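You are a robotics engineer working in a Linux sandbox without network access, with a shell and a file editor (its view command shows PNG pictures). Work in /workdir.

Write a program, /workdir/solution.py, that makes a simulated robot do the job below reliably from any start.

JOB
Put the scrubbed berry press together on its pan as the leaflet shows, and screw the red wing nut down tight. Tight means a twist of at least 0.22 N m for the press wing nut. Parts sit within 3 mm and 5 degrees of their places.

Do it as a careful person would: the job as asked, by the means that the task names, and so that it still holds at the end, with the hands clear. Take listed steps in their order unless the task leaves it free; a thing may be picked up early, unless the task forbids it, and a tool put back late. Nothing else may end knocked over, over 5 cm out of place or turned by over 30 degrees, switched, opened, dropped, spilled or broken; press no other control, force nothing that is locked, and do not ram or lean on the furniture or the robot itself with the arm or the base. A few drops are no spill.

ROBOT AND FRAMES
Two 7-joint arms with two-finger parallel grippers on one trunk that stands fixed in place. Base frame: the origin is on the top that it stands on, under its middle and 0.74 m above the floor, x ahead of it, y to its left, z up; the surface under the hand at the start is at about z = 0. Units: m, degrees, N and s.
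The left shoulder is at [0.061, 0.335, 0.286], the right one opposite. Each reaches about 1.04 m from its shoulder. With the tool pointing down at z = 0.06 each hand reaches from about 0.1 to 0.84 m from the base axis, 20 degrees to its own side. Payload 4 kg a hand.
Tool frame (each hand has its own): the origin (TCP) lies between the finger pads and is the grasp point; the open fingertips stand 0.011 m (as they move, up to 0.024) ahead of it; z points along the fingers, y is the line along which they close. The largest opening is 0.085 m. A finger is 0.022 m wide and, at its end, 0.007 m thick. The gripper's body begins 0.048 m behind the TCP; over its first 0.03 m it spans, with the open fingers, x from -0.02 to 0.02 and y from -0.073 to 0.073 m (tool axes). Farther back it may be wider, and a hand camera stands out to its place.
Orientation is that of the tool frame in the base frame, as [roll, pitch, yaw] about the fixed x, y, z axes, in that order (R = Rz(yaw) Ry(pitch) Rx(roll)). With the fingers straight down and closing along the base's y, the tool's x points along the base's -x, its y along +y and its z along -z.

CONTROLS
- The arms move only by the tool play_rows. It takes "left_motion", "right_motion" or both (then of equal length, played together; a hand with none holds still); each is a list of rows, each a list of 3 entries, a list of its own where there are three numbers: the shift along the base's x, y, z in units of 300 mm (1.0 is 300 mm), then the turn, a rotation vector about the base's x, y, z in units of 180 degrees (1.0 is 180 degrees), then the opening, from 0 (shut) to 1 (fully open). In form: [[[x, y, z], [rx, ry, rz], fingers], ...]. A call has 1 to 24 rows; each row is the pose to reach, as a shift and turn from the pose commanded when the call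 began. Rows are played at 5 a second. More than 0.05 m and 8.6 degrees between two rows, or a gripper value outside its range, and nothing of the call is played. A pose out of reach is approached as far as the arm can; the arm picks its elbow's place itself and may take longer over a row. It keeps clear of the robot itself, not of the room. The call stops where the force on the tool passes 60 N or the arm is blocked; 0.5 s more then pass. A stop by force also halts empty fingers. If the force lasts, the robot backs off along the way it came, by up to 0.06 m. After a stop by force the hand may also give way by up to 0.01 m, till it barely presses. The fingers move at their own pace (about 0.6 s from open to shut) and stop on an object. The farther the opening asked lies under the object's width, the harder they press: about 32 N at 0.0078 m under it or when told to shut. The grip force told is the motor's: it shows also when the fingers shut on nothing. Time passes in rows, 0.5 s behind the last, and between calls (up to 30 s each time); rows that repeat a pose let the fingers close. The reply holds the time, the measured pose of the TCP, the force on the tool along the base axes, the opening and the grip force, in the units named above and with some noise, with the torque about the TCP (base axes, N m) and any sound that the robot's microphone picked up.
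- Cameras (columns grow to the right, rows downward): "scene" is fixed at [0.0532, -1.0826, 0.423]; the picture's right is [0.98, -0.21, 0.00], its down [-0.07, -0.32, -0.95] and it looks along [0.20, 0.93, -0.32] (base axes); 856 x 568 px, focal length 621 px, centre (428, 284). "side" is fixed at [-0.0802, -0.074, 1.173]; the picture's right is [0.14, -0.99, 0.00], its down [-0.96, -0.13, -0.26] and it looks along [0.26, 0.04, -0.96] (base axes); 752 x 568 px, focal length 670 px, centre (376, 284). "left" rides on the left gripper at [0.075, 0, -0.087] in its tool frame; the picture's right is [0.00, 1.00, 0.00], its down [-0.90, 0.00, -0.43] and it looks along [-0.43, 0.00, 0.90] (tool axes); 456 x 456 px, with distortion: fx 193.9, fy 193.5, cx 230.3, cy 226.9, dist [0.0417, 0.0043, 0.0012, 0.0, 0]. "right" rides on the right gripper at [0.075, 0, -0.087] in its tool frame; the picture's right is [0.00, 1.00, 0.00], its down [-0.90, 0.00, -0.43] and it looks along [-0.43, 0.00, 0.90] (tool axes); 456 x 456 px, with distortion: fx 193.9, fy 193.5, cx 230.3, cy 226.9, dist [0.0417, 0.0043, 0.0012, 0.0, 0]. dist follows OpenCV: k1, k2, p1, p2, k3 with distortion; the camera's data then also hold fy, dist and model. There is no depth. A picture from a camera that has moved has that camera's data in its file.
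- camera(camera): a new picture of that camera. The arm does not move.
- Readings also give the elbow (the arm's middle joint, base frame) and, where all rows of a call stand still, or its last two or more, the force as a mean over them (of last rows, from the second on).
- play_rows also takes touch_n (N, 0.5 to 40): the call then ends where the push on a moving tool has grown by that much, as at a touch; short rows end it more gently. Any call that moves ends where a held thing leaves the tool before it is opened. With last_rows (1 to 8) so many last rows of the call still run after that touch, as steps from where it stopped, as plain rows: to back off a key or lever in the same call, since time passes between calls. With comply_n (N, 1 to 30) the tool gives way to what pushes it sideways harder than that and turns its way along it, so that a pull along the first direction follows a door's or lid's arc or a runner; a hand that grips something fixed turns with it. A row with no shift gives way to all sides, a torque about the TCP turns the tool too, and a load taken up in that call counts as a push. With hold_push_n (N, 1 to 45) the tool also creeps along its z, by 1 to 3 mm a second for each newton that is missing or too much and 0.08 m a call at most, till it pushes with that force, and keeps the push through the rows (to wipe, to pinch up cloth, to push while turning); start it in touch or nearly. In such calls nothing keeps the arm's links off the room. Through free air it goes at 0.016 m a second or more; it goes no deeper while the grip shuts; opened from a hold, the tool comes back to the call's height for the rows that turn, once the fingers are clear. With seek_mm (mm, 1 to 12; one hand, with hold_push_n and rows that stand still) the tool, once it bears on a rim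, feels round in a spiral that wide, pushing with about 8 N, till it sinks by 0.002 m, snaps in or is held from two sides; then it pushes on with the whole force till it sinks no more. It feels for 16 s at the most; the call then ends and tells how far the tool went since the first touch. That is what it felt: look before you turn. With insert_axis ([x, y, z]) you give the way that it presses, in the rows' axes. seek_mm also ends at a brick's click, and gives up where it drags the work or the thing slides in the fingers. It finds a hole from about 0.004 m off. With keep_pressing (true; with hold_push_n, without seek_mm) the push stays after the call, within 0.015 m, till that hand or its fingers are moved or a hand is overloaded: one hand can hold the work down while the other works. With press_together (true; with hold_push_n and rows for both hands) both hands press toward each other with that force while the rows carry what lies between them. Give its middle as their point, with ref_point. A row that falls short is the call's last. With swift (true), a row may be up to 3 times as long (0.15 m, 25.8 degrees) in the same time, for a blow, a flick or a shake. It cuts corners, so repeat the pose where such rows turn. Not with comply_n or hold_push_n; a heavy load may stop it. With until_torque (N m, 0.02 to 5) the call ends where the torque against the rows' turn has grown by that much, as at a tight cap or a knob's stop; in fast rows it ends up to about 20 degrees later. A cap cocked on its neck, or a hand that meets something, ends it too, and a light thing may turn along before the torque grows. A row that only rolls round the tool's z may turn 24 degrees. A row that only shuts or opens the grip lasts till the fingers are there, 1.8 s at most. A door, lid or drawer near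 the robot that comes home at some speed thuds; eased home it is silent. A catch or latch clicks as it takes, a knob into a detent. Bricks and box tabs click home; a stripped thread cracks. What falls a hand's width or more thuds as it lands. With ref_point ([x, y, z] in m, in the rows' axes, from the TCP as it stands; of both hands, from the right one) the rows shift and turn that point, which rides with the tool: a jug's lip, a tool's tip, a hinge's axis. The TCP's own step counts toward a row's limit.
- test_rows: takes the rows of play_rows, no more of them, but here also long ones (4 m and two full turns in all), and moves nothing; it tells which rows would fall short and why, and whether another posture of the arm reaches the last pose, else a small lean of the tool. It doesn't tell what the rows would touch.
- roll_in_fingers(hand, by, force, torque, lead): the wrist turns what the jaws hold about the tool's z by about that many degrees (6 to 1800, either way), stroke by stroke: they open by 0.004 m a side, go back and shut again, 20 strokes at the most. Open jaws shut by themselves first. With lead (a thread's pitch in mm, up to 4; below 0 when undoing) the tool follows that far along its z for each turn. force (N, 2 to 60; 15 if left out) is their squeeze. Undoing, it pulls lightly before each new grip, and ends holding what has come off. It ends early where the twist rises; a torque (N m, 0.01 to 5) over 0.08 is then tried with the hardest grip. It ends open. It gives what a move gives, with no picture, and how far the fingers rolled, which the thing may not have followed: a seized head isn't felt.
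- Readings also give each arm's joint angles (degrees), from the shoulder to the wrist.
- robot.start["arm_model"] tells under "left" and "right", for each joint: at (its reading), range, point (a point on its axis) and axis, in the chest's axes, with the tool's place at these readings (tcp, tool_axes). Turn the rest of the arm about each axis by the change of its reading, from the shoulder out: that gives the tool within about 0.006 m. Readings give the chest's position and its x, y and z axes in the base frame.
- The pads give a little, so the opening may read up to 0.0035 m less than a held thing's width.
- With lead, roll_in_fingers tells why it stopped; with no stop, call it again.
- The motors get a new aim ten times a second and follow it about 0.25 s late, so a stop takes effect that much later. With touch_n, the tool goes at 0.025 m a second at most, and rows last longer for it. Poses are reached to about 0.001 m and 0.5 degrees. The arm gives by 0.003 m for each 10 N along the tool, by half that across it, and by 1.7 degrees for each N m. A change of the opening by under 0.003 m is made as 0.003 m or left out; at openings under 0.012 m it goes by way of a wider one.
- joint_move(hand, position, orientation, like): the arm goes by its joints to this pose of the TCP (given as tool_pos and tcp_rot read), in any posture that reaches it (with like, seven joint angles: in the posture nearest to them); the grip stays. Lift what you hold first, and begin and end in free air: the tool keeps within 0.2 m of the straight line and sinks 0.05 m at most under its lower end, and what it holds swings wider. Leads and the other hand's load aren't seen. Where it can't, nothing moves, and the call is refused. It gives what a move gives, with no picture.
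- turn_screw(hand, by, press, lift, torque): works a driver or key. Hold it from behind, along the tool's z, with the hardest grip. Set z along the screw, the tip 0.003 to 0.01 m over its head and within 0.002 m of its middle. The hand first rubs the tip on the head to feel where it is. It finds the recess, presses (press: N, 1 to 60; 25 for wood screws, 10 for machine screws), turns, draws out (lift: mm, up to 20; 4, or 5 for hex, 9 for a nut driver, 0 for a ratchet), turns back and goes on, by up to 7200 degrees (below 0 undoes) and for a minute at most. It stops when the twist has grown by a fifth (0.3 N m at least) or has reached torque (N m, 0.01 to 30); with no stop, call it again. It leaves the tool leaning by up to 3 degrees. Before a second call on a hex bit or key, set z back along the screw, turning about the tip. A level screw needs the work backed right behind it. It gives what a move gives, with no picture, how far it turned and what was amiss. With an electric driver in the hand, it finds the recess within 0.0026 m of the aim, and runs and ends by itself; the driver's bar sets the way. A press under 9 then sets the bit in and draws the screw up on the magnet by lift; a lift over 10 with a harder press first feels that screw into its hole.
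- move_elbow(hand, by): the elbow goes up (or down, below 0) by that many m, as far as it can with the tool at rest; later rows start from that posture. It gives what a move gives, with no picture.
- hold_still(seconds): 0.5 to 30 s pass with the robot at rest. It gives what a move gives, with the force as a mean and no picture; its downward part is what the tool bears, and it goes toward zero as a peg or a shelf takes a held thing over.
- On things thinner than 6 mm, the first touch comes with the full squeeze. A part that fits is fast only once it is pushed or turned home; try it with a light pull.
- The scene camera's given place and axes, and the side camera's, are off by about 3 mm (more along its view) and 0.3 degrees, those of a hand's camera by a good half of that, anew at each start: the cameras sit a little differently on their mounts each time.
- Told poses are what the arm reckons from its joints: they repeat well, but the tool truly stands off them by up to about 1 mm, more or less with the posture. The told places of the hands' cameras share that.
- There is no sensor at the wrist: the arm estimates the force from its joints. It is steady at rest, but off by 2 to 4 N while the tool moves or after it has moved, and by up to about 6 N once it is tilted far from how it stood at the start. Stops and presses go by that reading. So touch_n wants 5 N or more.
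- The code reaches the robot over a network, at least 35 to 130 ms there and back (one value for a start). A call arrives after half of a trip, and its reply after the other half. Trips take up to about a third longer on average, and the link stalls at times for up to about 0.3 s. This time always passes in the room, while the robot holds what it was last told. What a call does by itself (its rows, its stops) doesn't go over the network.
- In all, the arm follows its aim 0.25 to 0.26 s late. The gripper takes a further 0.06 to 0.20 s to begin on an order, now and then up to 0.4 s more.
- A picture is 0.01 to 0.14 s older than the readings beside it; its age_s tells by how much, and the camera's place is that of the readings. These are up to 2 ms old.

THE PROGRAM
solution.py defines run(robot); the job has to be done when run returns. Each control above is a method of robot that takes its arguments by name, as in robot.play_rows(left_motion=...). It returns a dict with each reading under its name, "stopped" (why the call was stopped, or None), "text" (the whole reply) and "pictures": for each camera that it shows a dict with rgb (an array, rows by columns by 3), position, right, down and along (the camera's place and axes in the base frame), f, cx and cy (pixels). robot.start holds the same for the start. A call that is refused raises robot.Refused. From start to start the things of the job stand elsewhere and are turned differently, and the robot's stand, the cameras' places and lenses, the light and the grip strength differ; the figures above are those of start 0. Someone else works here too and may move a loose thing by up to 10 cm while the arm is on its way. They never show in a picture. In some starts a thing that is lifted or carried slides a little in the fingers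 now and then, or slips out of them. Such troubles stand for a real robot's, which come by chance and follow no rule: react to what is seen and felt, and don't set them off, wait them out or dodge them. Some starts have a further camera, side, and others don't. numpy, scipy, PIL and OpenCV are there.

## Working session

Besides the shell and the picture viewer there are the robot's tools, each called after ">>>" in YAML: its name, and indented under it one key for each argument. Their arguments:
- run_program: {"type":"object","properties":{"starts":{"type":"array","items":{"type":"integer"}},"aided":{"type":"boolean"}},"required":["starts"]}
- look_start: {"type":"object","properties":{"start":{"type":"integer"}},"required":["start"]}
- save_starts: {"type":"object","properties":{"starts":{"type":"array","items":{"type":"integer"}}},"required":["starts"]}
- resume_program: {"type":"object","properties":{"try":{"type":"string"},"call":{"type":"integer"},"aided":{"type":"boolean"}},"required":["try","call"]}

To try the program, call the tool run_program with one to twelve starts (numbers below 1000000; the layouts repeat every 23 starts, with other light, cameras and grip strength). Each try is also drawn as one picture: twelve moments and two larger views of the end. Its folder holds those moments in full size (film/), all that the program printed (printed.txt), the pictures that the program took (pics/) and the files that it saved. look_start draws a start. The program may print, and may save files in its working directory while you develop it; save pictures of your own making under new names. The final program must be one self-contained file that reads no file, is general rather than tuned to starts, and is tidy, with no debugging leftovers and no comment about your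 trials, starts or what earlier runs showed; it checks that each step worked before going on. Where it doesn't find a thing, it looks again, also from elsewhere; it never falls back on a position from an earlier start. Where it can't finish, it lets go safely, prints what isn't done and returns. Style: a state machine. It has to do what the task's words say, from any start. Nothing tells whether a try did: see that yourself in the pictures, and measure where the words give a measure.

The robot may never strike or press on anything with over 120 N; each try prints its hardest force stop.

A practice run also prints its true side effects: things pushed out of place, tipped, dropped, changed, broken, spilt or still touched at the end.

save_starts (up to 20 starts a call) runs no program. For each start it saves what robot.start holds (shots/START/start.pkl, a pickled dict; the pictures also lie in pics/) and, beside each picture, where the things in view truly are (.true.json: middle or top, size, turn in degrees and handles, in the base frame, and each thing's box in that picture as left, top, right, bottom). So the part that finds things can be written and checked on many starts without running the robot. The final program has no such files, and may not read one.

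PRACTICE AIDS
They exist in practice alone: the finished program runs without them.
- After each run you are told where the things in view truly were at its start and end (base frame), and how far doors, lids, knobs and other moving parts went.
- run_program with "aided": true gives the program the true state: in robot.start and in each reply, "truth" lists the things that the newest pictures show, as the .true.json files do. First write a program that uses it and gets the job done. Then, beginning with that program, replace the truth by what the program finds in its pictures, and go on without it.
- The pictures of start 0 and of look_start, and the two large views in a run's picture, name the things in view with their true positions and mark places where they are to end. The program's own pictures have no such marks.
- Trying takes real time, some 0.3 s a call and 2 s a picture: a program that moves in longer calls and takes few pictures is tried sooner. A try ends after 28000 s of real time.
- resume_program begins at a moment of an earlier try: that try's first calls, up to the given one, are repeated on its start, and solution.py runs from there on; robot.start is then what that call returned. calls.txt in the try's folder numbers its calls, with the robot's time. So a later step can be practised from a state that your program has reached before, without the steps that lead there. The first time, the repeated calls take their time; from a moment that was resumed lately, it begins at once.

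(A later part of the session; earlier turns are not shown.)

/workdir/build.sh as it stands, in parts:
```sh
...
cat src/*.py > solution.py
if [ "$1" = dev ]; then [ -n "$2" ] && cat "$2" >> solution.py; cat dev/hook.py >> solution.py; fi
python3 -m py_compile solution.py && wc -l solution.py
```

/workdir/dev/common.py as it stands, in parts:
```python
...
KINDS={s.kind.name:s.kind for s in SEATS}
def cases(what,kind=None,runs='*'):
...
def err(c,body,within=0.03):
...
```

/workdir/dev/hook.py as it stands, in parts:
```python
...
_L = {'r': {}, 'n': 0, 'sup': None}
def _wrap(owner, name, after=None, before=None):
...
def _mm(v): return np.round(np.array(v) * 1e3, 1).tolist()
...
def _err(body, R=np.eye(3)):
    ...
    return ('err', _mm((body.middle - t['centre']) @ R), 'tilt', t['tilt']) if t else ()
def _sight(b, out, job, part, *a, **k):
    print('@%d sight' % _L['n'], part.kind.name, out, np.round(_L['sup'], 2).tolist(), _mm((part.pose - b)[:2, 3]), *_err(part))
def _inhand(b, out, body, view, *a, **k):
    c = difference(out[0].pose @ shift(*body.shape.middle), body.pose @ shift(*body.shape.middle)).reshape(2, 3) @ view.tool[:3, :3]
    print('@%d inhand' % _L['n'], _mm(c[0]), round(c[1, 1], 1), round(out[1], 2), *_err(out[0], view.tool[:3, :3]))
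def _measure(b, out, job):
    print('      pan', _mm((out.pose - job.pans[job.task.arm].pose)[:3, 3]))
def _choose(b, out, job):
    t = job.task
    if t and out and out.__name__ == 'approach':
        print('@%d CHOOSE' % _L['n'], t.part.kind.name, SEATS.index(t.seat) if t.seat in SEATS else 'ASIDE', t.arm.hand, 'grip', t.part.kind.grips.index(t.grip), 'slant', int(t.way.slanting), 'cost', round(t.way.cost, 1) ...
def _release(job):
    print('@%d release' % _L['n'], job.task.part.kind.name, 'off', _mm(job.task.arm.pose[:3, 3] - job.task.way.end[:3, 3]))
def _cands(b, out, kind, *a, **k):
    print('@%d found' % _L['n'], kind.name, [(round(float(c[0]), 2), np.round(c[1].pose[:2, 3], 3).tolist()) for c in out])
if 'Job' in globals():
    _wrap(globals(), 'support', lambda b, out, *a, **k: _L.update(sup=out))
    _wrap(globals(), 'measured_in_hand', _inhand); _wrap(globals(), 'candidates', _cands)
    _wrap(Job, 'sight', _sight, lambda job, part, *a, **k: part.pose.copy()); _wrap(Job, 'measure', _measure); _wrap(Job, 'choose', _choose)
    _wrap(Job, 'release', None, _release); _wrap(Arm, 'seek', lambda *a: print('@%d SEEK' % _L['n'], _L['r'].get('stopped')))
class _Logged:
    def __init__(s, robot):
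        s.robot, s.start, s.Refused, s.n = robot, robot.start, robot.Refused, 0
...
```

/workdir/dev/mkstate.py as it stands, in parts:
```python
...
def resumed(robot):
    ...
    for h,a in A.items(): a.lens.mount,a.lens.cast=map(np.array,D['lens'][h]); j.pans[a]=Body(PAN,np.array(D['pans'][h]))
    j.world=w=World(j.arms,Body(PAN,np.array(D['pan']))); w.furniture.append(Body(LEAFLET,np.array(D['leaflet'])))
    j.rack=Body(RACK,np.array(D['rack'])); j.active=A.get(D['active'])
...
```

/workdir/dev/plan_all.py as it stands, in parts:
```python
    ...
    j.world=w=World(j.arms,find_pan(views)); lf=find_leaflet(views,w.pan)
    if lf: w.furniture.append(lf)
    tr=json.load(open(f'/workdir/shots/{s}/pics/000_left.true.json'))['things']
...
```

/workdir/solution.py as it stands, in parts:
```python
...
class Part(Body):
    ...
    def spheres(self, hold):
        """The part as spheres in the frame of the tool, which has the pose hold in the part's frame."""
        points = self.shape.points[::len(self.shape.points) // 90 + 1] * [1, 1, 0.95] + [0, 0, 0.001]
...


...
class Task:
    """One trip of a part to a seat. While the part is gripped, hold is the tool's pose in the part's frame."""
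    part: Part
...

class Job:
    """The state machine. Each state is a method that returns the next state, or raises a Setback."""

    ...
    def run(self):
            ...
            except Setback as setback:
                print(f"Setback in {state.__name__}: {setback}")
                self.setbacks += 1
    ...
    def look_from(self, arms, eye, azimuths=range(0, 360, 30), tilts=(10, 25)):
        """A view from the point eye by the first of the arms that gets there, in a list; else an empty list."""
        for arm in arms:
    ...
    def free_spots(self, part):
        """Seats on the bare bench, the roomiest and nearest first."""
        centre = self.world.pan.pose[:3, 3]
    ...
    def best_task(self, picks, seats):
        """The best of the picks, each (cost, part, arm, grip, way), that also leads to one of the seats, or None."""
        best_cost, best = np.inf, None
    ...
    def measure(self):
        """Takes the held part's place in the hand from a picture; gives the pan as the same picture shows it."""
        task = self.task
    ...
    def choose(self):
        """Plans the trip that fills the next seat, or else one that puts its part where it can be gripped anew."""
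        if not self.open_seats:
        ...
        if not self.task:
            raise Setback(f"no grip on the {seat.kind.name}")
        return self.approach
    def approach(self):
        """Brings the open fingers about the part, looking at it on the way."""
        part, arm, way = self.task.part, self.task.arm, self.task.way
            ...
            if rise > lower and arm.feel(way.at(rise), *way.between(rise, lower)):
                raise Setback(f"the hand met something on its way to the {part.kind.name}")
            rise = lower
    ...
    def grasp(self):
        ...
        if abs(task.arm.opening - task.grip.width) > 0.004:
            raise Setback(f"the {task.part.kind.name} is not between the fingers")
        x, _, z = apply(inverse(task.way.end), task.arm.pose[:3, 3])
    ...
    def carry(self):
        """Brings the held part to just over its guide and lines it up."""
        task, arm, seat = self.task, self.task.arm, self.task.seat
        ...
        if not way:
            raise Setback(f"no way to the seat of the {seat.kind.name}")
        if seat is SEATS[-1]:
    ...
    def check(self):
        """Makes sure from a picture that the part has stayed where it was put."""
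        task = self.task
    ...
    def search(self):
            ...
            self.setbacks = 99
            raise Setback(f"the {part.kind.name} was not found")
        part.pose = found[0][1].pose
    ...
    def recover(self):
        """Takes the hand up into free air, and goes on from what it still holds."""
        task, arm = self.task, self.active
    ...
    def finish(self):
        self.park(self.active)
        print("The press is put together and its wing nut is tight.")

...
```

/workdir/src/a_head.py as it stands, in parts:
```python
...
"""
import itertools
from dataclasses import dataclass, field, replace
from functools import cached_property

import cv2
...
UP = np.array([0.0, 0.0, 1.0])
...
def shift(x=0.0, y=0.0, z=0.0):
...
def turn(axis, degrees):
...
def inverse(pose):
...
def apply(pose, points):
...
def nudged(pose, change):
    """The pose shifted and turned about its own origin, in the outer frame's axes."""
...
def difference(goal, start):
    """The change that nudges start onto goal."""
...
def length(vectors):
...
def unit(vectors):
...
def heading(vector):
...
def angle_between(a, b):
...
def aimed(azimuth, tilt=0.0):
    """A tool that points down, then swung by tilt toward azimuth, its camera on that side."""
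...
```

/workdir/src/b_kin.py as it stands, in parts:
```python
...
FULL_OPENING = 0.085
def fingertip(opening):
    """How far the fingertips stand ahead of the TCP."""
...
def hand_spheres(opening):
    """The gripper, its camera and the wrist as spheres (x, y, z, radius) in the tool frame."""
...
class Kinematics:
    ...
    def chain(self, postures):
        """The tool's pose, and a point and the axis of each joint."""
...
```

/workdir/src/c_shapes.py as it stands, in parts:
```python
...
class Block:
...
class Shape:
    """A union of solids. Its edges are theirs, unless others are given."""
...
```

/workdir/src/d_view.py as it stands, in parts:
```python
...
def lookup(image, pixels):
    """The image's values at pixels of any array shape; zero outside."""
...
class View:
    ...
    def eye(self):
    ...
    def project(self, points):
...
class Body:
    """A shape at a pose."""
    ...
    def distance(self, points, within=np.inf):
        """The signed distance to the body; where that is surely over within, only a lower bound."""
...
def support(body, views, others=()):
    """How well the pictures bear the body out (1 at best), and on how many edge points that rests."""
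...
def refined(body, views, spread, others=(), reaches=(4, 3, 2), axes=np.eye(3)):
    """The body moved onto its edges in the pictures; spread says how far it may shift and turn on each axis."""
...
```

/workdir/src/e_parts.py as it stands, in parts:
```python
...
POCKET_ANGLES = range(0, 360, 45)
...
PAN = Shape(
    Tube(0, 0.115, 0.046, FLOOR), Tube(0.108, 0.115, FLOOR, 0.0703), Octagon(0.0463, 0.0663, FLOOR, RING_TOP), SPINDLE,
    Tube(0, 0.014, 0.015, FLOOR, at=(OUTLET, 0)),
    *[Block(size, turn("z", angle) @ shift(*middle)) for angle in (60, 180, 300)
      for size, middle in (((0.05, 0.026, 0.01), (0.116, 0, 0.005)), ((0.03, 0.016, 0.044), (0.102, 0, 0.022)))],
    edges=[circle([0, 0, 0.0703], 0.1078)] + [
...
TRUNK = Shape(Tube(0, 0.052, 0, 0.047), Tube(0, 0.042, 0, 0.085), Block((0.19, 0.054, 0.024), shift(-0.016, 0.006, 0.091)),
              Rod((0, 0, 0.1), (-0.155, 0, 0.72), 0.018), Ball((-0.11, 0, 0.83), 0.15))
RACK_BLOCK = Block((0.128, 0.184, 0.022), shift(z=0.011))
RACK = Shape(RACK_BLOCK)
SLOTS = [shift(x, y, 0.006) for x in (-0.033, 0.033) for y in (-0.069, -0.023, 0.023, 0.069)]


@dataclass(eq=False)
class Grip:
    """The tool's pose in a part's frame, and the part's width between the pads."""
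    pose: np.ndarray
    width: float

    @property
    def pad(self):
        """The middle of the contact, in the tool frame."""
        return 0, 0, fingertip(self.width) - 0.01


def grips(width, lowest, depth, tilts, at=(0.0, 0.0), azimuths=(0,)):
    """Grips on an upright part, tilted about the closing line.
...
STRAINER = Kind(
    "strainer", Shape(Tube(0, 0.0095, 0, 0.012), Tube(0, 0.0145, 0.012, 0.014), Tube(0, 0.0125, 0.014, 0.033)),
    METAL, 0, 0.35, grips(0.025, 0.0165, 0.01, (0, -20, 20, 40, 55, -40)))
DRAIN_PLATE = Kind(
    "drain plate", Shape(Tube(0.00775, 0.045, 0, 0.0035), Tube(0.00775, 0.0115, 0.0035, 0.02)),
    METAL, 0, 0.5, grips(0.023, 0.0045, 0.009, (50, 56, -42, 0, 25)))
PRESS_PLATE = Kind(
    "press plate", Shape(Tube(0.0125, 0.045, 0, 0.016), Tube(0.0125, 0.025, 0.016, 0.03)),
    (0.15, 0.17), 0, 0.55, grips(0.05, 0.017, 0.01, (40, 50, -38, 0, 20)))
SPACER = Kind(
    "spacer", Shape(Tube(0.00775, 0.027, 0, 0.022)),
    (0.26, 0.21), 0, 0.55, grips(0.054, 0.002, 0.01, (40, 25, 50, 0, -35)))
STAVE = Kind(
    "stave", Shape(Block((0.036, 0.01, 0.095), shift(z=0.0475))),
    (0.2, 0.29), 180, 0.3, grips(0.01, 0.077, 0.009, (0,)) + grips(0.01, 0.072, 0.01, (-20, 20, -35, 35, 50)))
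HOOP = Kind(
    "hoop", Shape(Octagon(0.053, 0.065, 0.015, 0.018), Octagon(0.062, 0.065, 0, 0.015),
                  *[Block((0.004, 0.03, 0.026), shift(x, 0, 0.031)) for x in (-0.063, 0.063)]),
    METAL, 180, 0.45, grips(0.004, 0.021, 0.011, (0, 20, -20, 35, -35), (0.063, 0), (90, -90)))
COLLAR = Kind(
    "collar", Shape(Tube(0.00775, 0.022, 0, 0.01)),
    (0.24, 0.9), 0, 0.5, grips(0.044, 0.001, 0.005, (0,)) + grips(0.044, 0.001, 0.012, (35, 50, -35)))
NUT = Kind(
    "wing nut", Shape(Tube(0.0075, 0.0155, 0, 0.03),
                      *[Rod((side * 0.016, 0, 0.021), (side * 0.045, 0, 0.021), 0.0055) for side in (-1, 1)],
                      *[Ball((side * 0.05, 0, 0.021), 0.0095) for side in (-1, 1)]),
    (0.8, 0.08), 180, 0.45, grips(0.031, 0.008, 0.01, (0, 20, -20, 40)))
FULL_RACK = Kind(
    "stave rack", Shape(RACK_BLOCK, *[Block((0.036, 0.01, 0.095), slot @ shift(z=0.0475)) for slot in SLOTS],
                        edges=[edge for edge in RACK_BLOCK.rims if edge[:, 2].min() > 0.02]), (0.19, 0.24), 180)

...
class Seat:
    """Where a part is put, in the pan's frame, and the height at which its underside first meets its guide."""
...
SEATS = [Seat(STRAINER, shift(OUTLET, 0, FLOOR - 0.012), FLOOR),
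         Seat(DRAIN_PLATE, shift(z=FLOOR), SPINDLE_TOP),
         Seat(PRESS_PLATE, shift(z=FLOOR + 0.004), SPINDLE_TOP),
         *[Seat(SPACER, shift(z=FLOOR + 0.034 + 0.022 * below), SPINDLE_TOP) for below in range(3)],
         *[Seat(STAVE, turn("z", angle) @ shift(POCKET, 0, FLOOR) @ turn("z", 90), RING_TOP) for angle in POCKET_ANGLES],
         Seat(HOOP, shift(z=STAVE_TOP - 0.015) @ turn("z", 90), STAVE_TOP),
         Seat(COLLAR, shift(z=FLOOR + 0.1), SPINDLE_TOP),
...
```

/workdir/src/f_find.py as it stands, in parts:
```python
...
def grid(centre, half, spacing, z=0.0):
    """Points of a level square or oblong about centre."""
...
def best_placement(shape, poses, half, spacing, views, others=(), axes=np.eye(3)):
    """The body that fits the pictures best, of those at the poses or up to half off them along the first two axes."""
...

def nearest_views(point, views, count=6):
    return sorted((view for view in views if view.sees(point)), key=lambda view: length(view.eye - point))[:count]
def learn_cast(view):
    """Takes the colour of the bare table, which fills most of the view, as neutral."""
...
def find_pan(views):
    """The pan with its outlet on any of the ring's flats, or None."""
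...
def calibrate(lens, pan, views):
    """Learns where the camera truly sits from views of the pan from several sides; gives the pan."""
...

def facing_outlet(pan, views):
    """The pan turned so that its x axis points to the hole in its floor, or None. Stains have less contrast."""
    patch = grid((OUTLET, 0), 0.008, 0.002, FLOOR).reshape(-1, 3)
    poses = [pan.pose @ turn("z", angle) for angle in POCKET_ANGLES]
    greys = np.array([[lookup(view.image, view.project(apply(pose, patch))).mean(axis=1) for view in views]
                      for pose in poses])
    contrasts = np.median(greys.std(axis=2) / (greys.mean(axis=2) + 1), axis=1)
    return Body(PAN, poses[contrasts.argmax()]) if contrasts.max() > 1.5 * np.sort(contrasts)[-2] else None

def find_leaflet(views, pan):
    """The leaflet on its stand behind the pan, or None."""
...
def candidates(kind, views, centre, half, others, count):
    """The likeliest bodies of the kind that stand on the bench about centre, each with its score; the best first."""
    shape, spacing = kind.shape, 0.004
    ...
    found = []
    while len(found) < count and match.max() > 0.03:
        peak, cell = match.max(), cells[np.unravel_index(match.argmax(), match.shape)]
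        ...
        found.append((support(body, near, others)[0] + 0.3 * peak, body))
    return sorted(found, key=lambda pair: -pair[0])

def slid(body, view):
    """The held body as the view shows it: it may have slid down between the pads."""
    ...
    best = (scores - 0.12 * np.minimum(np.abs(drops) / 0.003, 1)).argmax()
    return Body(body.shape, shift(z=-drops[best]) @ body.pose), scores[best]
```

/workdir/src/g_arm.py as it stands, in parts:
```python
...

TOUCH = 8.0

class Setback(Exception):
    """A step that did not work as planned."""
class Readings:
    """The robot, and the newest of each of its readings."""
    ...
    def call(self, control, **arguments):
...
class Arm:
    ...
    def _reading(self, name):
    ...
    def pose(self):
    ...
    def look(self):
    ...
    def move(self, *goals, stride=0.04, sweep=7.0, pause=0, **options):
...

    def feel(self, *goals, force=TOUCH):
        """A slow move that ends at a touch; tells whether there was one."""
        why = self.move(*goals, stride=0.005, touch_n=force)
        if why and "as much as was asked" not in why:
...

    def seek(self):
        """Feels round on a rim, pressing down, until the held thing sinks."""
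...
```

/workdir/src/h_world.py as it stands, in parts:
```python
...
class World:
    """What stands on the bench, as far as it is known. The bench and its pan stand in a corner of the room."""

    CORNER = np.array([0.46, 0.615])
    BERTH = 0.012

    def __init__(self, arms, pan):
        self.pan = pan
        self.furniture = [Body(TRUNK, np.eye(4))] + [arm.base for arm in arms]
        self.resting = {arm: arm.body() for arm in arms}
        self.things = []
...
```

```bash
cd /workdir; grep -h ' found ' runs/013_start{0,1,3,4,5,10,13,20}/printed.txt | grep -E '^@(2|3)[0-9] ' | sed -E 's/, \[[^]]*\]\)//g; s/[(]//g; s/^@[0-9]+ found //' | sort | awk '{printf "%s | ", $0} END {print ""}' | cut -c1-3000
cat > dev/t6.py <<'E'
from common import *
out={}
for c in cases('check'):
    K=KINDS[c['kind']]; P=c['pan']
    S=min((P@s.pose@t for s in SEATS if s.kind is K for t in (K.turns if K.period else [np.eye(4)])),key=lambda T:length((T-c['prior'])[:3,3])+1e-3*length(difference(T,c['prior'])[3:])*.01)
    b=Body(K.shape,S); f=best_placement(K.shape,[S],0.003,0.001,[c['view']],c['others']); f=refined(f,[c['view']],(0.002,0.002,0,0,0,3*bool(K.period)),c['others'],reaches=(3,2))
    e=err(c,b); good=e is not None and length(e[0])<0.003 and e[1]<3
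    out.setdefault((K.name,good),[]).append('%.2f/%.1f'%(support(f,[c['view']],c['others'])[0],length(f.middle-b.middle)*1e3))
for k in sorted(out): print(k,*out[k])
E
sed -i 's/Octagon(0.053, 0.065, 0.015, 0.018), Octagon(0.062, 0.065, 0, 0.015),/Octagon(0.054, 0.065, 0.017, 0.0205), Octagon(0.062, 0.065, 0, 0.017),/; s/Block((0.004, 0.03, 0.026), shift(x, 0, 0.031))/Block((0.004, 0.028, 0.024), shift(x, 0, 0.032))/; s/grips(0.004, 0.021, 0.011/grips(0.004, 0.0235, 0.01/; s/STAVE_TOP - 0.015/STAVE_TOP - 0.017/' src/e_parts.py; python3 dev/t6.py
```

```text
collar [1.03] | collar [1.05] | collar [1.07] | collar [1.08] | collar [1.08] | collar [1.09] | collar [1.11] | collar [1.15] | drain plate [0.84, 0.32, 0.27] | drain plate [0.97, 0.21, 0.19] | drain plate [1.0, 0.29, 0.11] | drain plate [1.01, 0.28, 0.17] | drain plate [1.03, 0.27, 0.21] | drain plate [1.03, 0.31, 0.11] | drain plate [1.05, 0.22, 0.16] | drain plate [1.09, 0.27, 0.18] | hoop [0.85, 0.26, 0.16] | hoop [0.87, 0.25, 0.03] | hoop [0.87, 0.28, 0.14] | hoop [0.87, 0.33, 0.12] | hoop [0.9, 0.21, 0.1] | hoop [0.92, 0.29, 0.23] | hoop [0.93, 0.25, 0.23] | hoop [0.93, 0.29, 0.14] | press plate [1.08, 0.47, 0.45] | press plate [1.08, 0.49, 0.47] | press plate [1.08, 0.53, 0.51] | press plate [1.09, 0.55, 0.52] | press plate [1.11, 0.5, 0.45] | press plate [1.11, 0.5, 0.46] | press plate [1.11, 0.55, 0.48] | press plate [1.13, 0.57, 0.46] | spacer [1.11, 1.07, 1.01, 0.14, 0.12] | spacer [1.12, 1.12, 1.08, 0.27, 0.07] | spacer [1.13, 1.11, 1.09, 0.32, 0.2] | spacer [1.13, 1.13, 1.11, 0.2, 0.08] | spacer [1.14, 1.09, 1.07, 0.16, 0.07] | spacer [1.14, 1.1, 1.08, 0.4, 0.3] | spacer [1.15, 1.09, 1.03, 0.05, 0.03] | spacer [1.17, 1.1, 1.04, 0.25, 0.08] | stave rack [0.92, 0.26, 0.23] | stave rack [0.93, 0.31, 0.21] |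 stave rack [0.93, 0.34, 0.23] | stave rack [0.94, 0.29, 0.22] | stave rack [0.97, 0.21, 0.2] | stave rack [0.97, 0.3, 0.19] | stave rack [1.0, 0.25, 0.22] | stave rack [1.01, 0.3, 0.29] | strainer [0.59, 0.2, 0.11] | strainer [0.66, 0.19, 0.07] | strainer [0.67, 0.45, 0.28] | strainer [0.71, 0.36, 0.27] | strainer [0.74, 0.28, 0.27] | strainer [0.75, 0.18, 0.13] | strainer [0.75, 0.24, -0.07] | strainer [0.81, 0.34, 0.23] | wing nut [0.72] | wing nut [0.74] | wing nut [0.75] | wing nut [0.76] | wing nut [0.77] | wing nut [0.78] | wing nut [0.81] | wing nut [0.81] | 
('collar', True) 0.89/1.5 0.89/0.6 0.91/1.5 0.91/1.9
('drain plate', True) 0.84/0.9 0.85/1.1 0.86/1.5 0.86/1.1 0.83/1.3 0.88/1.6 0.86/1.0
('hoop', np.False_) 0.50/3.9 0.51/5.7
('hoop', True) 0.81/2.0 0.83/1.5
('press plate', True) 0.93/0.8 0.93/0.5 0.93/0.6 0.91/1.1 0.92/0.4 0.93/0.9 0.92/0.4
('spacer', True) 0.84/1.4 0.86/0.5 0.87/0.2 0.82/0.3 0.89/0.5 0.88/0.7 0.84/0.9 0.88/0.7 0.88/1.0 0.79/0.7 0.87/0.8 0.88/0.3 0.80/0.4 0.86/0.4 0.83/0.4 0.84/0.6 0.88/1.0 0.90/0.2 0.82/0.3 0.88/0.6 0.86/1.1
('stave', False) 0.61/2.0 0.86/3.3 0.61/2.8 0.43/4.3 0.36/4.8 0.66/4.1 0.53/1.2 -0.19/4.1 0.33/5.3 0.13/4.2 0.32/3.2 0.64/4.1 0.71/1.0 0.76/3.9 0.81/5.7
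('stave', True) 0.87/0.9 0.84/1.4 0.85/0.3 0.81/0.3 0.89/0.8 0.88/0.9 0.84/0.2 0.88/0.3 0.81/0.4 0.87/0.6 0.79/0.7 0.86/0.4 0.75/1.1 0.64/6.1 0.73/0.8 0.82/1.4 0.90/1.5 0.81/0.7 0.77/0.6 0.63/1.0 0.85/0.7 0.87/0.8 0.84/0.7 0.84/1.1 0.80/0.7 0.84/1.4 0.88/0.2 0.80/1.2 0.79/1.1
('strainer', True) 0.75/2.4 0.71/0.6 0.67/0.8 0.64/1.9 0.74/2.1 0.74/2.2 0.77/2.0
('wing nut', False) 0.02/4.0 0.25/3.0 0.09/2.9 0.27/3.7
```

```bash
cd /workdir; cp -r src v/src_013; python3 - <<'E'
def sub(f,a,b):
    s=open(f).read(); assert s.count(a)==1,(f,a,s.count(a)); open(f,'w').write(s.replace(a,b))
# ---- parts
sub('src/e_parts.py','''SLOTS = [shift(x, y, 0.006) for x in (-0.033, 0.033) for y in (-0.069, -0.023, 0.023, 0.069)]
''','''SLOTS = [shift(x, y, 0.006) for x in (-0.033, 0.033) for y in (-0.069, -0.023, 0.023, 0.069)]


def stave_block(pose=np.eye(4)):
    return Block((0.036, 0.01, 0.095), pose @ shift(z=0.0475))


def rack_shape(filled):
    """The rack with a stave in each slot that is filled, and the mouths of the other slots."""
    return Shape(RACK_BLOCK, *[stave_block(slot) if full else Block((0.038, 0.012, 0), slot @ shift(z=0.016))
                               for slot, full in zip(SLOTS, filled)])
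''')
sub('src/e_parts.py','Shape(Block((0.036, 0.01, 0.095), shift(z=0.0475))),','Shape(stave_block()),')
sub('src/e_parts.py','''Shape(RACK_BLOCK, *[Block((0.036, 0.01, 0.095), slot @ shift(z=0.0475)) for slot in SLOTS],
''','''Shape(RACK_BLOCK, *map(stave_block, SLOTS),
''')
sub('src/e_parts.py','''    width: float

    @property
    def pad(self):
        """The middle of the contact, in the tool frame."""
        return 0, 0, fingertip(self.width) - 0.01
''','''    width: float
''')
# ---- finding
sub('src/f_find.py','''def nearest_views(''','''def relocated(body, views, others, turning=3.0, within=0.003):
    """The body where the views show it, if that is within a short way of its pose. It may turn about the upright."""
    body = best_placement(body.shape, [body.pose], within, 0.001, views, others)
    return refined(body, views, (0.002, 0.002, 0, 0, 0, turning), others, reaches=(3, 2))


def nearest_views(''')
sub('src/f_find.py','''def facing_outlet(pan, views):
    """The pan turned so that its x axis points to the hole in its floor, or None. Stains have less contrast."""''',
'''def turn_to_outlet(pan, views):
    """The turn that makes the pan's x axis point to the hole in its floor, or None. Stains have less contrast."""''')
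sub('src/f_find.py','''    poses = [pan.pose @ turn("z", angle) for angle in POCKET_ANGLES]
    greys = np.array([[lookup(view.image, view.project(apply(pose, patch))).mean(axis=1) for view in views]
                      for pose in poses])''','''    turns = [turn("z", angle) for angle in POCKET_ANGLES]
    greys = np.array([[lookup(view.image, view.project(apply(pan.pose @ turned, patch))).mean(axis=1) for view in views]
                      for turned in turns])''')
sub('src/f_find.py','return Body(PAN, poses[contrasts.argmax()]) if','return turns[contrasts.argmax()] if')
sub('src/f_find.py','''    """The likeliest bodies of the kind that stand on the bench about centre, each with its score; the best first."""''',
'''    """Up to count bodies of the kind that stand on the bench about centre; the likeliest first."""''')
sub('src/f_find.py','while len(found) < count and','while len(found) < count + 2 and')
sub('src/f_find.py','''    return sorted(found, key=lambda pair: -pair[0])''','''    return [body for score, body in sorted(found, key=lambda pair: -pair[0]) if score > kind.sure + 0.15][:count]''')
sub('src/f_find.py','''    return Body(body.shape, shift(z=-drops[best]) @ body.pose), scores[best]''','''    return Body(body.shape, shift(z=-drops[best]) @ body.pose)''')
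# ---- arm
sub('src/g_arm.py','''    def feel(self, *goals, force=TOUCH):
        """A slow move that ends at a touch; tells whether there was one."""
        why = self.move(*goals, stride=0.005, touch_n=force)''','''    def feel(self, *goals, stride=0.005):
        """A slow move that ends at a touch; tells whether there was one."""
        why = self.move(*goals, stride=stride, touch_n=TOUCH)''')
sub('src/g_arm.py','TOUCH = 8.0','TOUCH = 7.0')
s=open('src/g_arm.py').read(); i=s.index('    def seek(self)')
open('src/g_arm.py','w').write(s[:i]+'''    def rise_to(self, height, stride=0.015):
        if self.height < height:
            self.aim = self.pose
            self.go(shift(z=height - self.height) @ self.aim, stride=stride)

    def sink_to(self, height, stride=0.005):
        """Feels its way straight down. A touch is tried once more, as the force estimate may have been wrong."""
        for _ in range(4):
            before = self.height
            if before < height + 0.001 or not self.feel(shift(z=height - before) @ self.aim, stride=stride):
                return
            if before - self.height < 0.002:
                return
            stride = min(stride, 0.002)

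    def set_opening(self, opening, pause=2):
        self.grip = float(np.clip(opening, 0, FULL_OPENING))
        self.move(self.aim, pause=pause)

    def swing(self, posture):
        """Goes to the posture on a straight line of the joints, in pieces short enough to be taken directly."""
        start = self.posture
        pieces = int(np.ceil((np.abs(posture - start) / np.radians([50, 40, 50, 50, 80, 60, 150])).max() + 1e-9))
        for like in np.linspace(start, posture, pieces + 1)[1:]:
            goal = self.kinematics.pose(like)
            try:
                why = self.readings.call(
                    "joint_move", hand=self.hand, position=goal[:3, 3].tolist(), like=np.degrees(like).tolist(),
                    orientation=Rotation.from_matrix(goal[:3, :3]).as_euler("xyz", degrees=True).tolist())["stopped"]
            except Setback:
                why = self.move(*self.kinematics.chain(np.linspace(self.posture, like, 7)[1:])[0])
            arrived = not why and length(difference(goal, self.pose)[:3]) < 0.003
            self.aim = goal if arrived else self.pose
            if why or np.abs(self.posture - like).max() > np.radians(25):
                raise Setback(why or "the arm took another posture")
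''')
sub('src/g_arm.py','''    @property
    def posture(self):''','''    @property
    def height(self):
        return self._reading("tool_pos")[2]

    @property
    def posture(self):''')
E
cat > src/j_job.py <<'E'


# ---------------------------------------------------------------- the job

OPEN_HAND = hand_spheres(FULL_OPENING)
PARKED = np.radians([0, -30, 0, 55, 0, 55])
APPROACH_PLAY = 0.02
RELEASE_PLAY = 0.008
SEATED_WITHIN = 0.0035
PROBES = 0.001 * np.array([(0, 0), (2, 0), (-2, 0), (0, 1.5), (0, -1.5), (4, 0), (-4, 0)])
TIGHTENING_TORQUE = 0.45
SETBACKS_PER_SEAT = 10


@dataclass(eq=False)
class Part(Body):
    kind: Kind = None
    seat: Seat = None

    def spheres(self, hold):
        """The part as spheres in the frame of the tool, which has the pose hold in the part's frame."""
        points = self.shape.points[::len(self.shape.points) // 90 + 1] * [1, 1, 0.95] + [0, 0, 0.001]
        return np.pad(apply(inverse(hold), points), ((0, 0), (0, 1)), constant_values=0.001)


@dataclass(eq=False)
class Task:
    """One trip of a part to a seat. While the part is gripped, hold is the tool's pose in the part's frame."""
    part: Part
    seat: Seat
    arm: Arm
    grip: Grip
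    way: Way
    hold: np.ndarray = None
    setbacks: int = 0

    @property
    def short(self):
        """How far the hand still is above the end of its way."""
        return self.arm.height - self.way.end[2, 3]


class Job:
    """The state machine. Each state is a method that returns the next state, or raises a Setback."""

    def __init__(self, robot):
        self.readings = Readings(robot)
        self.arms = [Arm(self.readings, hand) for hand in ("left", "right")]
        self.views = [arm.first_view for arm in self.arms]
        self.world = self.rack = self.task = self.active = None
        self.parts, self.pans, self.mishaps = [], {}, Counter()
        self.setbacks = 0

    def run(self):
        for view in self.views:
            learn_cast(view)
        state = self.locate_pan
        while state:
            try:
                state = state()
            except Setback as setback:
                print(f"Setback in {state.__name__}: {setback}")
                self.setbacks += 1
                if self.setbacks >= SETBACKS_PER_SEAT:
                    state = self.give_up
                elif self.task:
                    state = self.recover

    @property
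    def open_seats(self):
        return [seat for seat in SEATS if not any(part.seat is seat for part in self.parts)]

    # ------------------------------------------------------------ getting about

    def travel(self, arm, posture, carried=OPEN_HAND):
        if self.active not in (None, arm):
            self.park(self.active)
        self.active = arm
        for via in self.world.route(arm, posture, carried):
            arm.swing(via)

    def park(self, arm):
        self.travel(arm, np.append(PARKED, np.clip(arm.posture[6], -2, 2)))
        self.world.resting[arm], self.active = arm.body(), None

    def look_from(self, arms, eye, azimuths=range(0, 360, 30), tilts=(10, 25)):
        """A view from the point eye by the first of the arms that gets there, in a list; else an empty list."""
        for arm in arms:
            goals = np.array([aimed(azimuth, tilt) for azimuth in azimuths for tilt in tilts])
            goals[:, :3, 3] = eye - goals[:, :3, :3] @ arm.lens.mount[:3, 3]
            posture = self.world.best_posture(arm, goals, OPEN_HAND)
            if posture is not None:
                self.travel(arm, posture)
                if arm.opening < FULL_OPENING - 0.01:
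                    arm.set_opening(FULL_OPENING)
                return [arm.look()]
        return []

    def look_over_side(self, arm):
        """Views of the arm's half of the bench, from other places after each setback."""
        centre = self.world.pan.pose[:3, 3] + apply(turn("z", 140 * self.setbacks), (0.04 * bool(self.setbacks), 0, 0))
        return [view for x, y in ((-0.15, 0.2), (0.1, 0.2), (0.13, 0.42), (-0.07, 0.45))
                for view in self.look_from([arm], centre + [x, arm.side * y, 0.42])]

    # ------------------------------------------------------------ planning

    def way_to_seat(self, arm, seat, grip, hold, start):
        turns = STRAINER.turns if seat.any_turn else seat.kind.turns
        ways = [Way(end, False) for end in self.world.pan.pose @ seat.pose @ turns @ hold]
        if seat is SEATS[-1] and angle_between(ways[0].end[:3, 2], -UP) > 12:
            return None
        return self.world.best_way(arm, ways, [(hand_spheres(grip.width + RELEASE_PLAY), ())], start)

    def way_to_part(self, arm, part, grip):
        slants = (False,) if part.kind is STAVE else (False, True)
        ways = [Way(end, slanting) for end in part.pose @ part.kind.turns @ grip.pose for slanting in slants]
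        loads = [(hand_spheres(grip.width + APPROACH_PLAY), ()),
                 (part.spheres(grip.pose), (part, self.rack) if part.kind is STAVE else (part,))]
        return self.world.best_way(arm, ways, loads, arm.posture)

    def free_spots(self, part):
        """Seats on the bare bench, the roomiest and nearest first."""
        centre = self.world.pan.pose[:3, 3]
        points = grid((0.38, 0.0), (0.2, 0.48), 0.04, 0.03).reshape(-1, 3)
        room = np.min([body.distance(points) for body in self.world.occluders(part)], axis=0) - part.shape.radius
        merits = np.minimum(room, 0.1) - 0.05 * length(points - part.middle) - 0.05 * length(points - centre)
        return [Seat(part.kind, inverse(self.world.pan.pose) @ shift(*points[best, :2]), 0.0, any_turn=True)
                for best in np.argsort(-merits)[:4] if room[best] > 0.02]

    def best_task(self, picks, seats):
        """The best of the picks, each (cost, part, arm, grip, way), that also leads to one of the seats, or None."""
        best_cost, best = np.inf, None
        for cost, part, arm, grip, way in sorted(picks, key=lambda pick: pick[0]):
            for seat in seats(part) if cost + 0.4 < best_cost else ():
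                onward = self.way_to_seat(arm, seat, grip, grip.pose, way.top)
                if onward and cost + onward.cost < best_cost:
                    best_cost, best = cost + onward.cost, Task(part, seat, arm, grip, way)
        return best

    # ------------------------------------------------------------ looking

    def racked(self):
        """For each slot of the rack the stave that stands in it, or None."""
        return [next((part for part in self.parts if part in self.world.things and length(part.pose[:3, 3] - foot) < 0.004),
                     None) for foot in (self.rack.pose @ SLOTS)[:, :3, 3]]

    def sight(self, part, views):
        """Corrects the part's place by the views; tells whether the last of them shows it there.

        A stave has little outline against the others, so it is placed by the rack that it stands in.
        """
        racked = self.racked()
        if part in racked:
            rack = Body(rack_shape(racked), self.rack.pose)
            self.rack.pose = relocated(rack, views, self.world.occluders(self.rack, *racked), turning=1).pose
            for stave, slot in zip(racked, SLOTS):
                if stave:
                    stave.pose = self.rack.pose @ slot
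        others = self.world.occluders(part)
        found = part if part in racked else relocated(part, views, others, turning=3 * bool(part.kind.period))
        seen = support(found, views[-1:], others)[0] > part.kind.sure
        if seen:
            part.pose = found.pose
        return seen

    def measure(self):
        """Takes the held part's place in the hand from a picture; gives the pan as the same picture shows it."""
        task = self.task
        view = task.arm.look()
        held = slid(Body(task.part.shape, view.tool @ inverse(task.hold)), view)
        task.hold = inverse(held.pose) @ view.tool
        return refined(self.pans[task.arm], [view], (0.0005, 0.0005, 0.0003, 0, 0, 0.1), self.world.things + [held],
                       reaches=(2.5, 2))

    def is_seated(self, part, seat):
        """Whether the part's pose is that of the seat, as closely as a picture can tell."""
        errors = difference(part.pose @ part.kind.turns, self.pans[self.task.arm].pose @ seat.pose)
        turned = 0 if seat.any_turn or not part.kind.period else length(errors[:, 3:]).min()
        return length(errors[0, :3]) < 0.003 and turned < 5

    # ------------------------------------------------------------ the states that find things

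    def locate_pan(self):
        """Finds the pan, from where the hands are or else from higher up."""
        if self.setbacks:
            for arm in self.arms:
                roll = 60 * np.sign(arm.posture[6])
                arm.go(shift(z=min(0.05, 0.5 - arm.height)) @ arm.aim @ turn("z", roll))
                self.views.append(arm.look())
        pan = find_pan(self.views)
        if not pan:
            raise Setback("the pan was not found")
        self.world, self.views, self.setbacks = World(self.arms, pan), [], 0
        return self.survey

    def survey(self):
        """Measures the pan with each hand's camera, and takes pictures of the whole bench."""
        world, pan_views = self.world, []
        centre = world.pan.pose[:3, 3]
        self.park(self.arms[1])
        for arm in self.arms:
            outward, near = heading(centre - arm.kinematics.shoulder) + 13 * self.setbacks * (-1) ** self.setbacks, []
            for swing, tilt, height in ((-110, 0, 0.33), (-40, 15, 0.4), (40, 0, 0.33), (110, 15, 0.4)):
                azimuth = outward + swing * arm.side
                eye = centre + apply(turn("z", azimuth), (0 if tilt else 0.06, 0, height))
                near += self.look_from([arm], eye, azimuth + np.array([-10, 0, 10]), [tilt])
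            if len(near) < 3:
                raise Setback("the pan could not be seen from enough sides")
            self.pans[arm] = calibrate(arm.lens, world.pan, near)
            pan_views += near
            self.views += near + self.look_over_side(arm)
        turned = turn_to_outlet(self.pans[arm], pan_views)
        if turned is None:
            raise Setback("the pan's outlet was not found")
        self.pans = {arm: Body(PAN, pan.pose @ turned) for arm, pan in self.pans.items()}
        world.pan, self.setbacks = self.pans[arm], 0
        return self.take_stock

    def take_stock(self):
        """Finds the leaflet, the rack and the loose parts in the pictures, after a setback in more of them."""
        world = self.world
        for arm in self.arms[::-1] if self.setbacks else ():
            self.views += self.look_over_side(arm)
        world.things, parts = [], []
        leaflet = find_leaflet(self.views, world.pan)
        if leaflet:
            world.furniture[-1] = leaflet
        elif self.setbacks < 2:
            raise Setback("the leaflet was not found")
        for kind in (FULL_RACK, PRESS_PLATE, NUT, COLLAR, SPACER, HOOP, DRAIN_PLATE, STRAINER):
            count = max(1, sum(seat.kind is kind for seat in SEATS))
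            found = candidates(kind, self.views, world.pan.pose[:3, 3] + [0.04, 0, 0], (0.4, 0.6), world.occluders(), count)
            if len(found) < count:
                raise Setback(f"the {kind.name} was not found")
            if kind is FULL_RACK:
                self.rack = Body(RACK, found[0].pose)
                parts += [Part(STAVE.shape, self.rack.pose @ slot, STAVE) for slot in SLOTS]
            else:
                parts += [Part(kind.shape, body.pose, kind) for body in found]
            world.things = [self.rack] + parts
        self.parts, self.views, self.setbacks = parts, [], 0
        return self.choose

    def search(self):
        """Looks for a part that may not be where it was thought to be: first nearby, then all over the bench."""
        task, part, world = self.task, self.task.part, self.world
        if part in world.things:
            world.things.remove(part)
        centre, views = part.middle * [1, 1, 0], []
        arms = sorted(self.arms, key=lambda arm: arm is not task.arm)
        for azimuth in 50 * self.setbacks + np.array([0, 120, 240]):
            views += self.look_from(arms, centre + apply(turn("z", azimuth), (0.07, 0, 0.36)))
        others = world.occluders()
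        places = [Body(part.shape, pose) for pose in (part.pose, self.pans[task.arm].pose @ task.seat.pose)]
        found = [relocated(body, views, others, 3 * bool(part.kind.period), 0.006) for body in places if views]
        found = [body for body in found if support(body, views, others)[0] > part.kind.sure + 0.1]
        found += candidates(part.kind, views, centre, 0.16, others, 1)
        if not found:
            views += [view for arm in arms for view in self.look_over_side(arm)]
            found = candidates(part.kind, views, world.pan.pose[:3, 3] + [0.04, 0, 0], (0.4, 0.6), others, 1)
        if not found:
            raise Setback(f"the {part.kind.name} was not found")
        part.pose = max(found, key=lambda body: support(body, views, others)[0]).pose
        world.things.append(part)
        if task.seat in SEATS[:-1] and self.is_seated(part, task.seat):
            part.seat, self.setbacks = task.seat, 0
        return self.choose

    # ------------------------------------------------------------ the states that move a part

    def choose(self):
        """Plans the trip that fills the next seat, or else one that puts its part where it can be gripped anew."""
        if not self.open_seats:
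            return self.finish
        seat, picks = self.open_seats[0], []
        for part in (part for part in self.parts if part.kind is seat.kind and not part.seat):
            for (rank, grip), arm in itertools.product(enumerate(seat.kind.grips), self.arms):
                way = self.way_to_part(arm, part, grip)
                if way:
                    habit = 0.2 * rank + 0.3 * (arm is not self.active) + 0.4 * self.mishaps[part, arm, grip]
                    picks.append((way.cost + habit, part, arm, grip, way))
        task = self.best_task(picks, lambda part: [seat]) or self.best_task(picks, self.free_spots)
        if not task:
            raise Setback(f"no grip on the {seat.kind.name}")
        self.task = task
        return self.approach

    def approach(self):
        """Brings the open fingers about the part, looking at it on the way."""
        part, arm, way = self.task.part, self.task.arm, self.task.way
        self.travel(arm, way.top)
        hold, rise, views = inverse(part.pose) @ way.end, max(0.06, 0.135 - way.end[2, 3]), []
        arm.grip = FULL_OPENING
        arm.go(*way.between(1, rise), pause=1)
        for lower in (0.045, 0.0, 0.0):
            views.append(arm.look())
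            if not self.sight(part, views):
                arm.go(*way.between(rise, 1))
                raise Setback(f"the {part.kind.name} is not where it was")
            way.end, arm.grip = part.pose @ hold, self.task.grip.width + APPROACH_PLAY
            if rise > lower and arm.feel(way.at(rise), *way.between(rise, lower)):
                raise Setback(f"the hand met something on its way to the {part.kind.name}")
            rise = lower
        if length(way.end[:3, 3] - arm.pose[:3, 3]) > 0.001:
            arm.aim = arm.pose
            arm.go(way.end, pause=1)
        return self.grasp

    def grasp(self):
        """Grips the part and lifts it. The pads square it up, save for shifts along them and a turn between them."""
        task, arm = self.task, self.task.arm
        arm.set_opening(0)
        if abs(arm.opening - task.grip.width) > 0.004:
            raise Setback(f"the {task.part.kind.name} is not between the fingers")
        error = difference(inverse(task.way.end) @ arm.pose, np.eye(4)) * [1, 0, 1, 0, 1, 0]
        task.hold = inverse(task.part.pose) @ task.way.end @ nudged(np.eye(4), error)
        self.world.things.remove(task.part)
        arm.go(*task.way.between(0, 0.04), stride=0.01)
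        arm.go(*task.way.between(0.04, 1))
        return self.carry

    def carry(self):
        """Brings the held part to just over its guide and lines it up."""
        task, arm, seat = self.task, self.task.arm, self.task.seat
        way = self.way_to_seat(arm, seat, task.grip, task.hold, arm.posture)
        if not way:
            raise Setback(f"no way to the seat of the {seat.kind.name}")
        if seat is SEATS[-1]:
            way.top[6] = np.radians(150)
            way.end = shift(z=way.end[2, 3] - HOVER) @ arm.kinematics.pose(way.top)
        task.way = way
        self.travel(arm, way.top, np.vstack([hand_spheres(task.grip.width), task.part.spheres(task.hold)]))
        turned = heading((inverse(self.world.pan.pose @ seat.pose) @ way.end @ inverse(task.hold))[:2, 0])
        entry = seat.entry - seat.pose[2, 3]
        arm.go(way.at(entry + 0.04), pause=1)
        for rise in (entry + 0.018, entry + 0.008):
            way.end = self.measure().pose @ seat.pose @ turn("z", turned) @ task.hold
            arm.settle(way.at(rise), inverse(task.hold)[:3, 3])
        return self.start_thread if seat is SEATS[-1] else self.insert

    def insert(self):
        """Lowers the part until it rests on its seat. Where it catches on a rim, it is tried a little to the side."""
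        task, arm, way = self.task, self.task.arm, self.task.way
        place, entry = way.end @ inverse(task.hold), task.seat.entry - task.seat.pose[2, 3]
        for probe in PROBES:
            if probe.any():
                way.end = place @ shift(*probe) @ task.hold
                arm.rise_to(way.end[2, 3] + entry + 0.005)
                arm.settle(way.at(entry + 0.005), inverse(task.hold)[:3, 3])
            arm.sink_to(way.end[2, 3] + entry - 0.006, stride=0.0015)
            if task.short < entry - 0.004:
                arm.sink_to(way.end[2, 3] - 0.004)
            if task.short > SEATED_WITHIN:
                self.measure()
                way.end = place @ shift(*probe) @ task.hold
            if task.short <= SEATED_WITHIN:
                return self.release
        raise Setback(f"the {task.part.kind.name} did not go home")

    def release(self):
        task, arm = self.task, self.task.arm
        arm.set_opening(task.grip.width + RELEASE_PLAY)
        task.part.pose, task.hold = task.way.end @ inverse(task.hold), None
        self.world.things.append(task.part)
        arm.go(shift(z=0.04) @ arm.aim, stride=0.01)
        arm.grip = min(task.grip.width + 0.03, FULL_OPENING)
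        arm.go(shift(z=0.03) @ arm.aim, pause=1)
        return self.check

    def check(self):
        """Makes sure from a picture that the part has stayed where it was put."""
        task = self.task
        seen = self.sight(task.part, [task.arm.look()])
        task.arm.go(task.way.at(1))
        if task.seat not in SEATS:
            return self.search
        if not seen or not self.is_seated(task.part, task.seat):
            raise Setback(f"the {task.part.kind.name} is not seen in its place")
        task.part.seat, self.setbacks = task.seat, 0
        return self.choose

    def start_thread(self):
        return self.screw

    def screw(self):
        return self.release

    # ------------------------------------------------------------ the states for trouble, and the last ones

    def holds_part(self):
        task = self.task
        return bool(task) and task.hold is not None and abs(task.arm.opening - task.grip.width) < 0.004

    def recover(self):
        """Takes the hand up into free air, and goes on from what it still holds."""
        task, arm = self.task, self.active or self.task.arm
        task.setbacks += 1
        self.mishaps[task.part, task.arm, task.grip] += 1
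        if not self.holds_part():
            task.hold = None
            if arm.grip == 0:
                arm.set_opening(task.grip.width + RELEASE_PLAY)
            arm.rise_to(HOVER)
            return self.choose if task.part.seat else self.search
        arm.rise_to(HOVER)
        return self.put_aside if task.setbacks > 1 else self.carry

    def put_aside(self):
        """Sends the held part to a free spot of the bench instead of its seat."""
        task = self.task
        ways = [(self.way_to_seat(task.arm, spot, task.grip, task.hold, task.arm.posture), spot)
                for spot in self.free_spots(task.part)]
        task.seat = min(ways, key=lambda pair: pair[0].cost if pair[0] else np.inf, default=(None, task.seat))[1]
        return self.carry

    def give_up(self):
        """Sets down what the hand holds, clears the hand away and tells what is left to do."""
        with suppress(Setback):
            if self.holds_part():
                self.task.arm.rise_to(HOVER)
                self.put_aside()
                self.carry()
        with suppress(Setback):
            if self.holds_part():
                self.task.arm.sink_to(0.02)
                self.task.arm.set_opening(self.task.grip.width + RELEASE_PLAY)
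            if self.active:
                self.active.rise_to(HOVER)
                self.park(self.active)
        left = Counter(seat.kind.name for seat in self.open_seats)
        print("Not done. Not in place:", ", ".join(f"{count} x {name}" for name, count in left.items()))

    def finish(self):
        with suppress(Setback):
            self.park(self.active)
        print("The press is put together and its wing nut is tight.")


def run(robot):
    Job(robot).run()
E
python3 - <<'E'
def sub(f,a,b):
    s=open(f).read(); assert s.count(a)==1,(f,a,s.count(a)); open(f,'w').write(s.replace(a,b))
sub('src/a_head.py','import itertools\n','import itertools\nfrom collections import Counter\nfrom contextlib import suppress\n')
sub('src/h_world.py','''    """What stands on the bench, as far as it is known. The bench and its pan stand in a corner of the room."""
''','''    """What stands on the bench, as far as it is known. The bench and its pan stand in a corner of the room.

    The last piece of furniture is the leaflet: until that is found, all the room that it could take up.
    """
''')
sub('src/h_world.py','''        self.furniture = [Body(TRUNK, np.eye(4))] + [arm.base for arm in arms]
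''','''        unknown = Body(Shape(Block((0.25, 0.9, 0.27), shift(0.34, 0.1, 0.135))), shift(*pan.pose[:3, 3]))
        self.furniture = [Body(TRUNK, np.eye(4)), *[arm.base for arm in arms], unknown]
''')
s=open('dev/hook.py').read()
i=s.index('def _sight('); j=s.index('class _Logged')
s=s[:i]+'''def _sight(b, out, job, part, *a, **k):
    print('@%d sight' % _L['n'], part.kind.name, out, np.round(_L['sup'], 2).tolist(), _mm((part.pose - b)[:2, 3]), *_err(part, part.pose[:3, :3] if part.kind is STAVE else np.eye(3)))
def _inhand(b, out, body, view, *a, **k):
    print('@%d inhand' % _L['n'], _mm((body.pose - out.pose)[2, 3]), *_err(out, np.column_stack([unit(view.tool[:3, 0] * [1, 1, 0]), view.tool[:3, 1], UP])))
def _measure(b, out, job):
    print('      pan', _mm((out.pose - job.pans[job.task.arm].pose)[:3, 3]))
def _choose(b, out, job):
    t = job.task
    if t and out and out.__name__ == 'approach':
        print('@%d CHOOSE' % _L['n'], t.part.kind.name, SEATS.index(t.seat) if t.seat in SEATS else 'ASIDE', t.arm.hand, 'grip', t.part.kind.grips.index(t.grip), 'slant', int(t.way.slanting), 'cost', round(t.way.cost, 1), _mm(t.part.pose[:2, 3]), 'cpu', round(_time.process_time()))
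def _release(job):
    print('@%d release' % _L['n'], job.task.part.kind.name, 'off', _mm(job.task.arm.pose[:3, 3] - job.task.way.end[:3, 3]))
def _cands(b, out, kind, *a, **k):
    print('@%d found' % _L['n'], kind.name, [np.round(c.pose[:2, 3], 3).tolist() for c in out])
def _rise(arm, h, *a, **k):
    if h < 0.3: print('@%d PROBE' % _L['n'], round(arm.height, 4))
if 'Job' in globals():
    _wrap(globals(), 'support', lambda b, out, *a, **k: _L.update(sup=out))
    _wrap(globals(), 'slid', _inhand); _wrap(globals(), 'candidates', _cands)
    _wrap(Job, 'sight', _sight, lambda job, part, *a, **k: part.pose.copy()); _wrap(Job, 'measure', _measure); _wrap(Job, 'choose', _choose)
    _wrap(Job, 'release', None, _release); _wrap(Arm, 'rise_to', None, _rise)
'''+s[j:]
open('dev/hook.py','w').write(s)
E
sed -i 's/if lf: w.furniture.append(lf)/w.furniture[-1:]=[lf] if lf else []/' dev/plan_all.py; sed -i "s/w.furniture.append(Body(LEAFLET,np.array(D\['leaflet'\])))/w.furniture[-1]=Body(LEAFLET,np.array(D['leaflet']))/" dev/mkstate.py dev/state.py
./build.sh dev; (python3 dev/plan_all.py 2 6 7 & python3 dev/plan_all.py 8 12 14; wait)
```

```text
1684 solution.py
8 lf=True str:0.7l0 dra:1.5l3s[ASIDE] dra:1.1l0 pre:0.9l0 spa:0.7l0 spa:0.6l1 spa:1.2l0 sta:0.7l1 sta:0.9l1 sta:1.0l1 sta:0.8r0 sta:1.0r0 sta:0.7r2 sta:0.9r1 [no grip on the stave] hoo:1.0l0 col:0.7l1  62 19
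2 lf=True [no grip on the strainer] dra:1.1r0 pre:0.9r0 spa:0.5r0 spa:0.6r0 spa:0.6r0 sta:0.8r1 sta:0.6r1 sta:0.6r2 sta:0.7l1 sta:0.6l0 sta:0.6l0 sta:0.8l1 sta:0.7l3 hoo:0.9l0 col:0.7l1  48 19
6 lf=True str:1.3l0 dra:1.1r0 pre:0.9r0 spa:0.5r0 spa:0.7r0 spa:1.4r0s sta:0.6r0 sta:0.5r0 sta:0.7r0 sta:1.0r0 sta:0.7r1 sta:0.7r1 sta:0.7r1 [no grip on the stave] hoo:1.2l0 col:0.7l1  52 17
12 lf=True str:0.7l0 dra:1.0l0 pre:0.9l0 spa:0.6l0 spa:0.7r0 spa:1.2r1s sta:0.6r0 sta:0.6r0 sta:0.6r0 sta:0.6r0 sta:0.6r0 sta:0.7r0 sta:0.7r0 [no grip on the stave] hoo:1.1l2 col:0.7r0  47 18
14 lf=True str:0.8r0 dra:1.2r0 pre:0.8r0 spa:0.6r0 spa:0.6r0 spa:0.9l3 sta:0.8l1 sta:0.7r0 sta:0.7r0 sta:0.9r1 sta:0.9r0 sta:0.7r0 sta:0.7r1 [no grip on the stave] hoo:1.0l0 col:1.0l1s  58 17
7 lf=True str:0.7l0 dra:0.9l4 pre:1.1l0s spa:0.6l0 spa:0.8l0 spa:0.7r0 sta:0.7r0 sta:0.6r0 sta:0.6r0 sta:0.6r0 sta:0.6r0 sta:0.6r0 sta:0.7r0 [no grip on the stave] hoo:1.1l2 col:0.7l1  50 18
```

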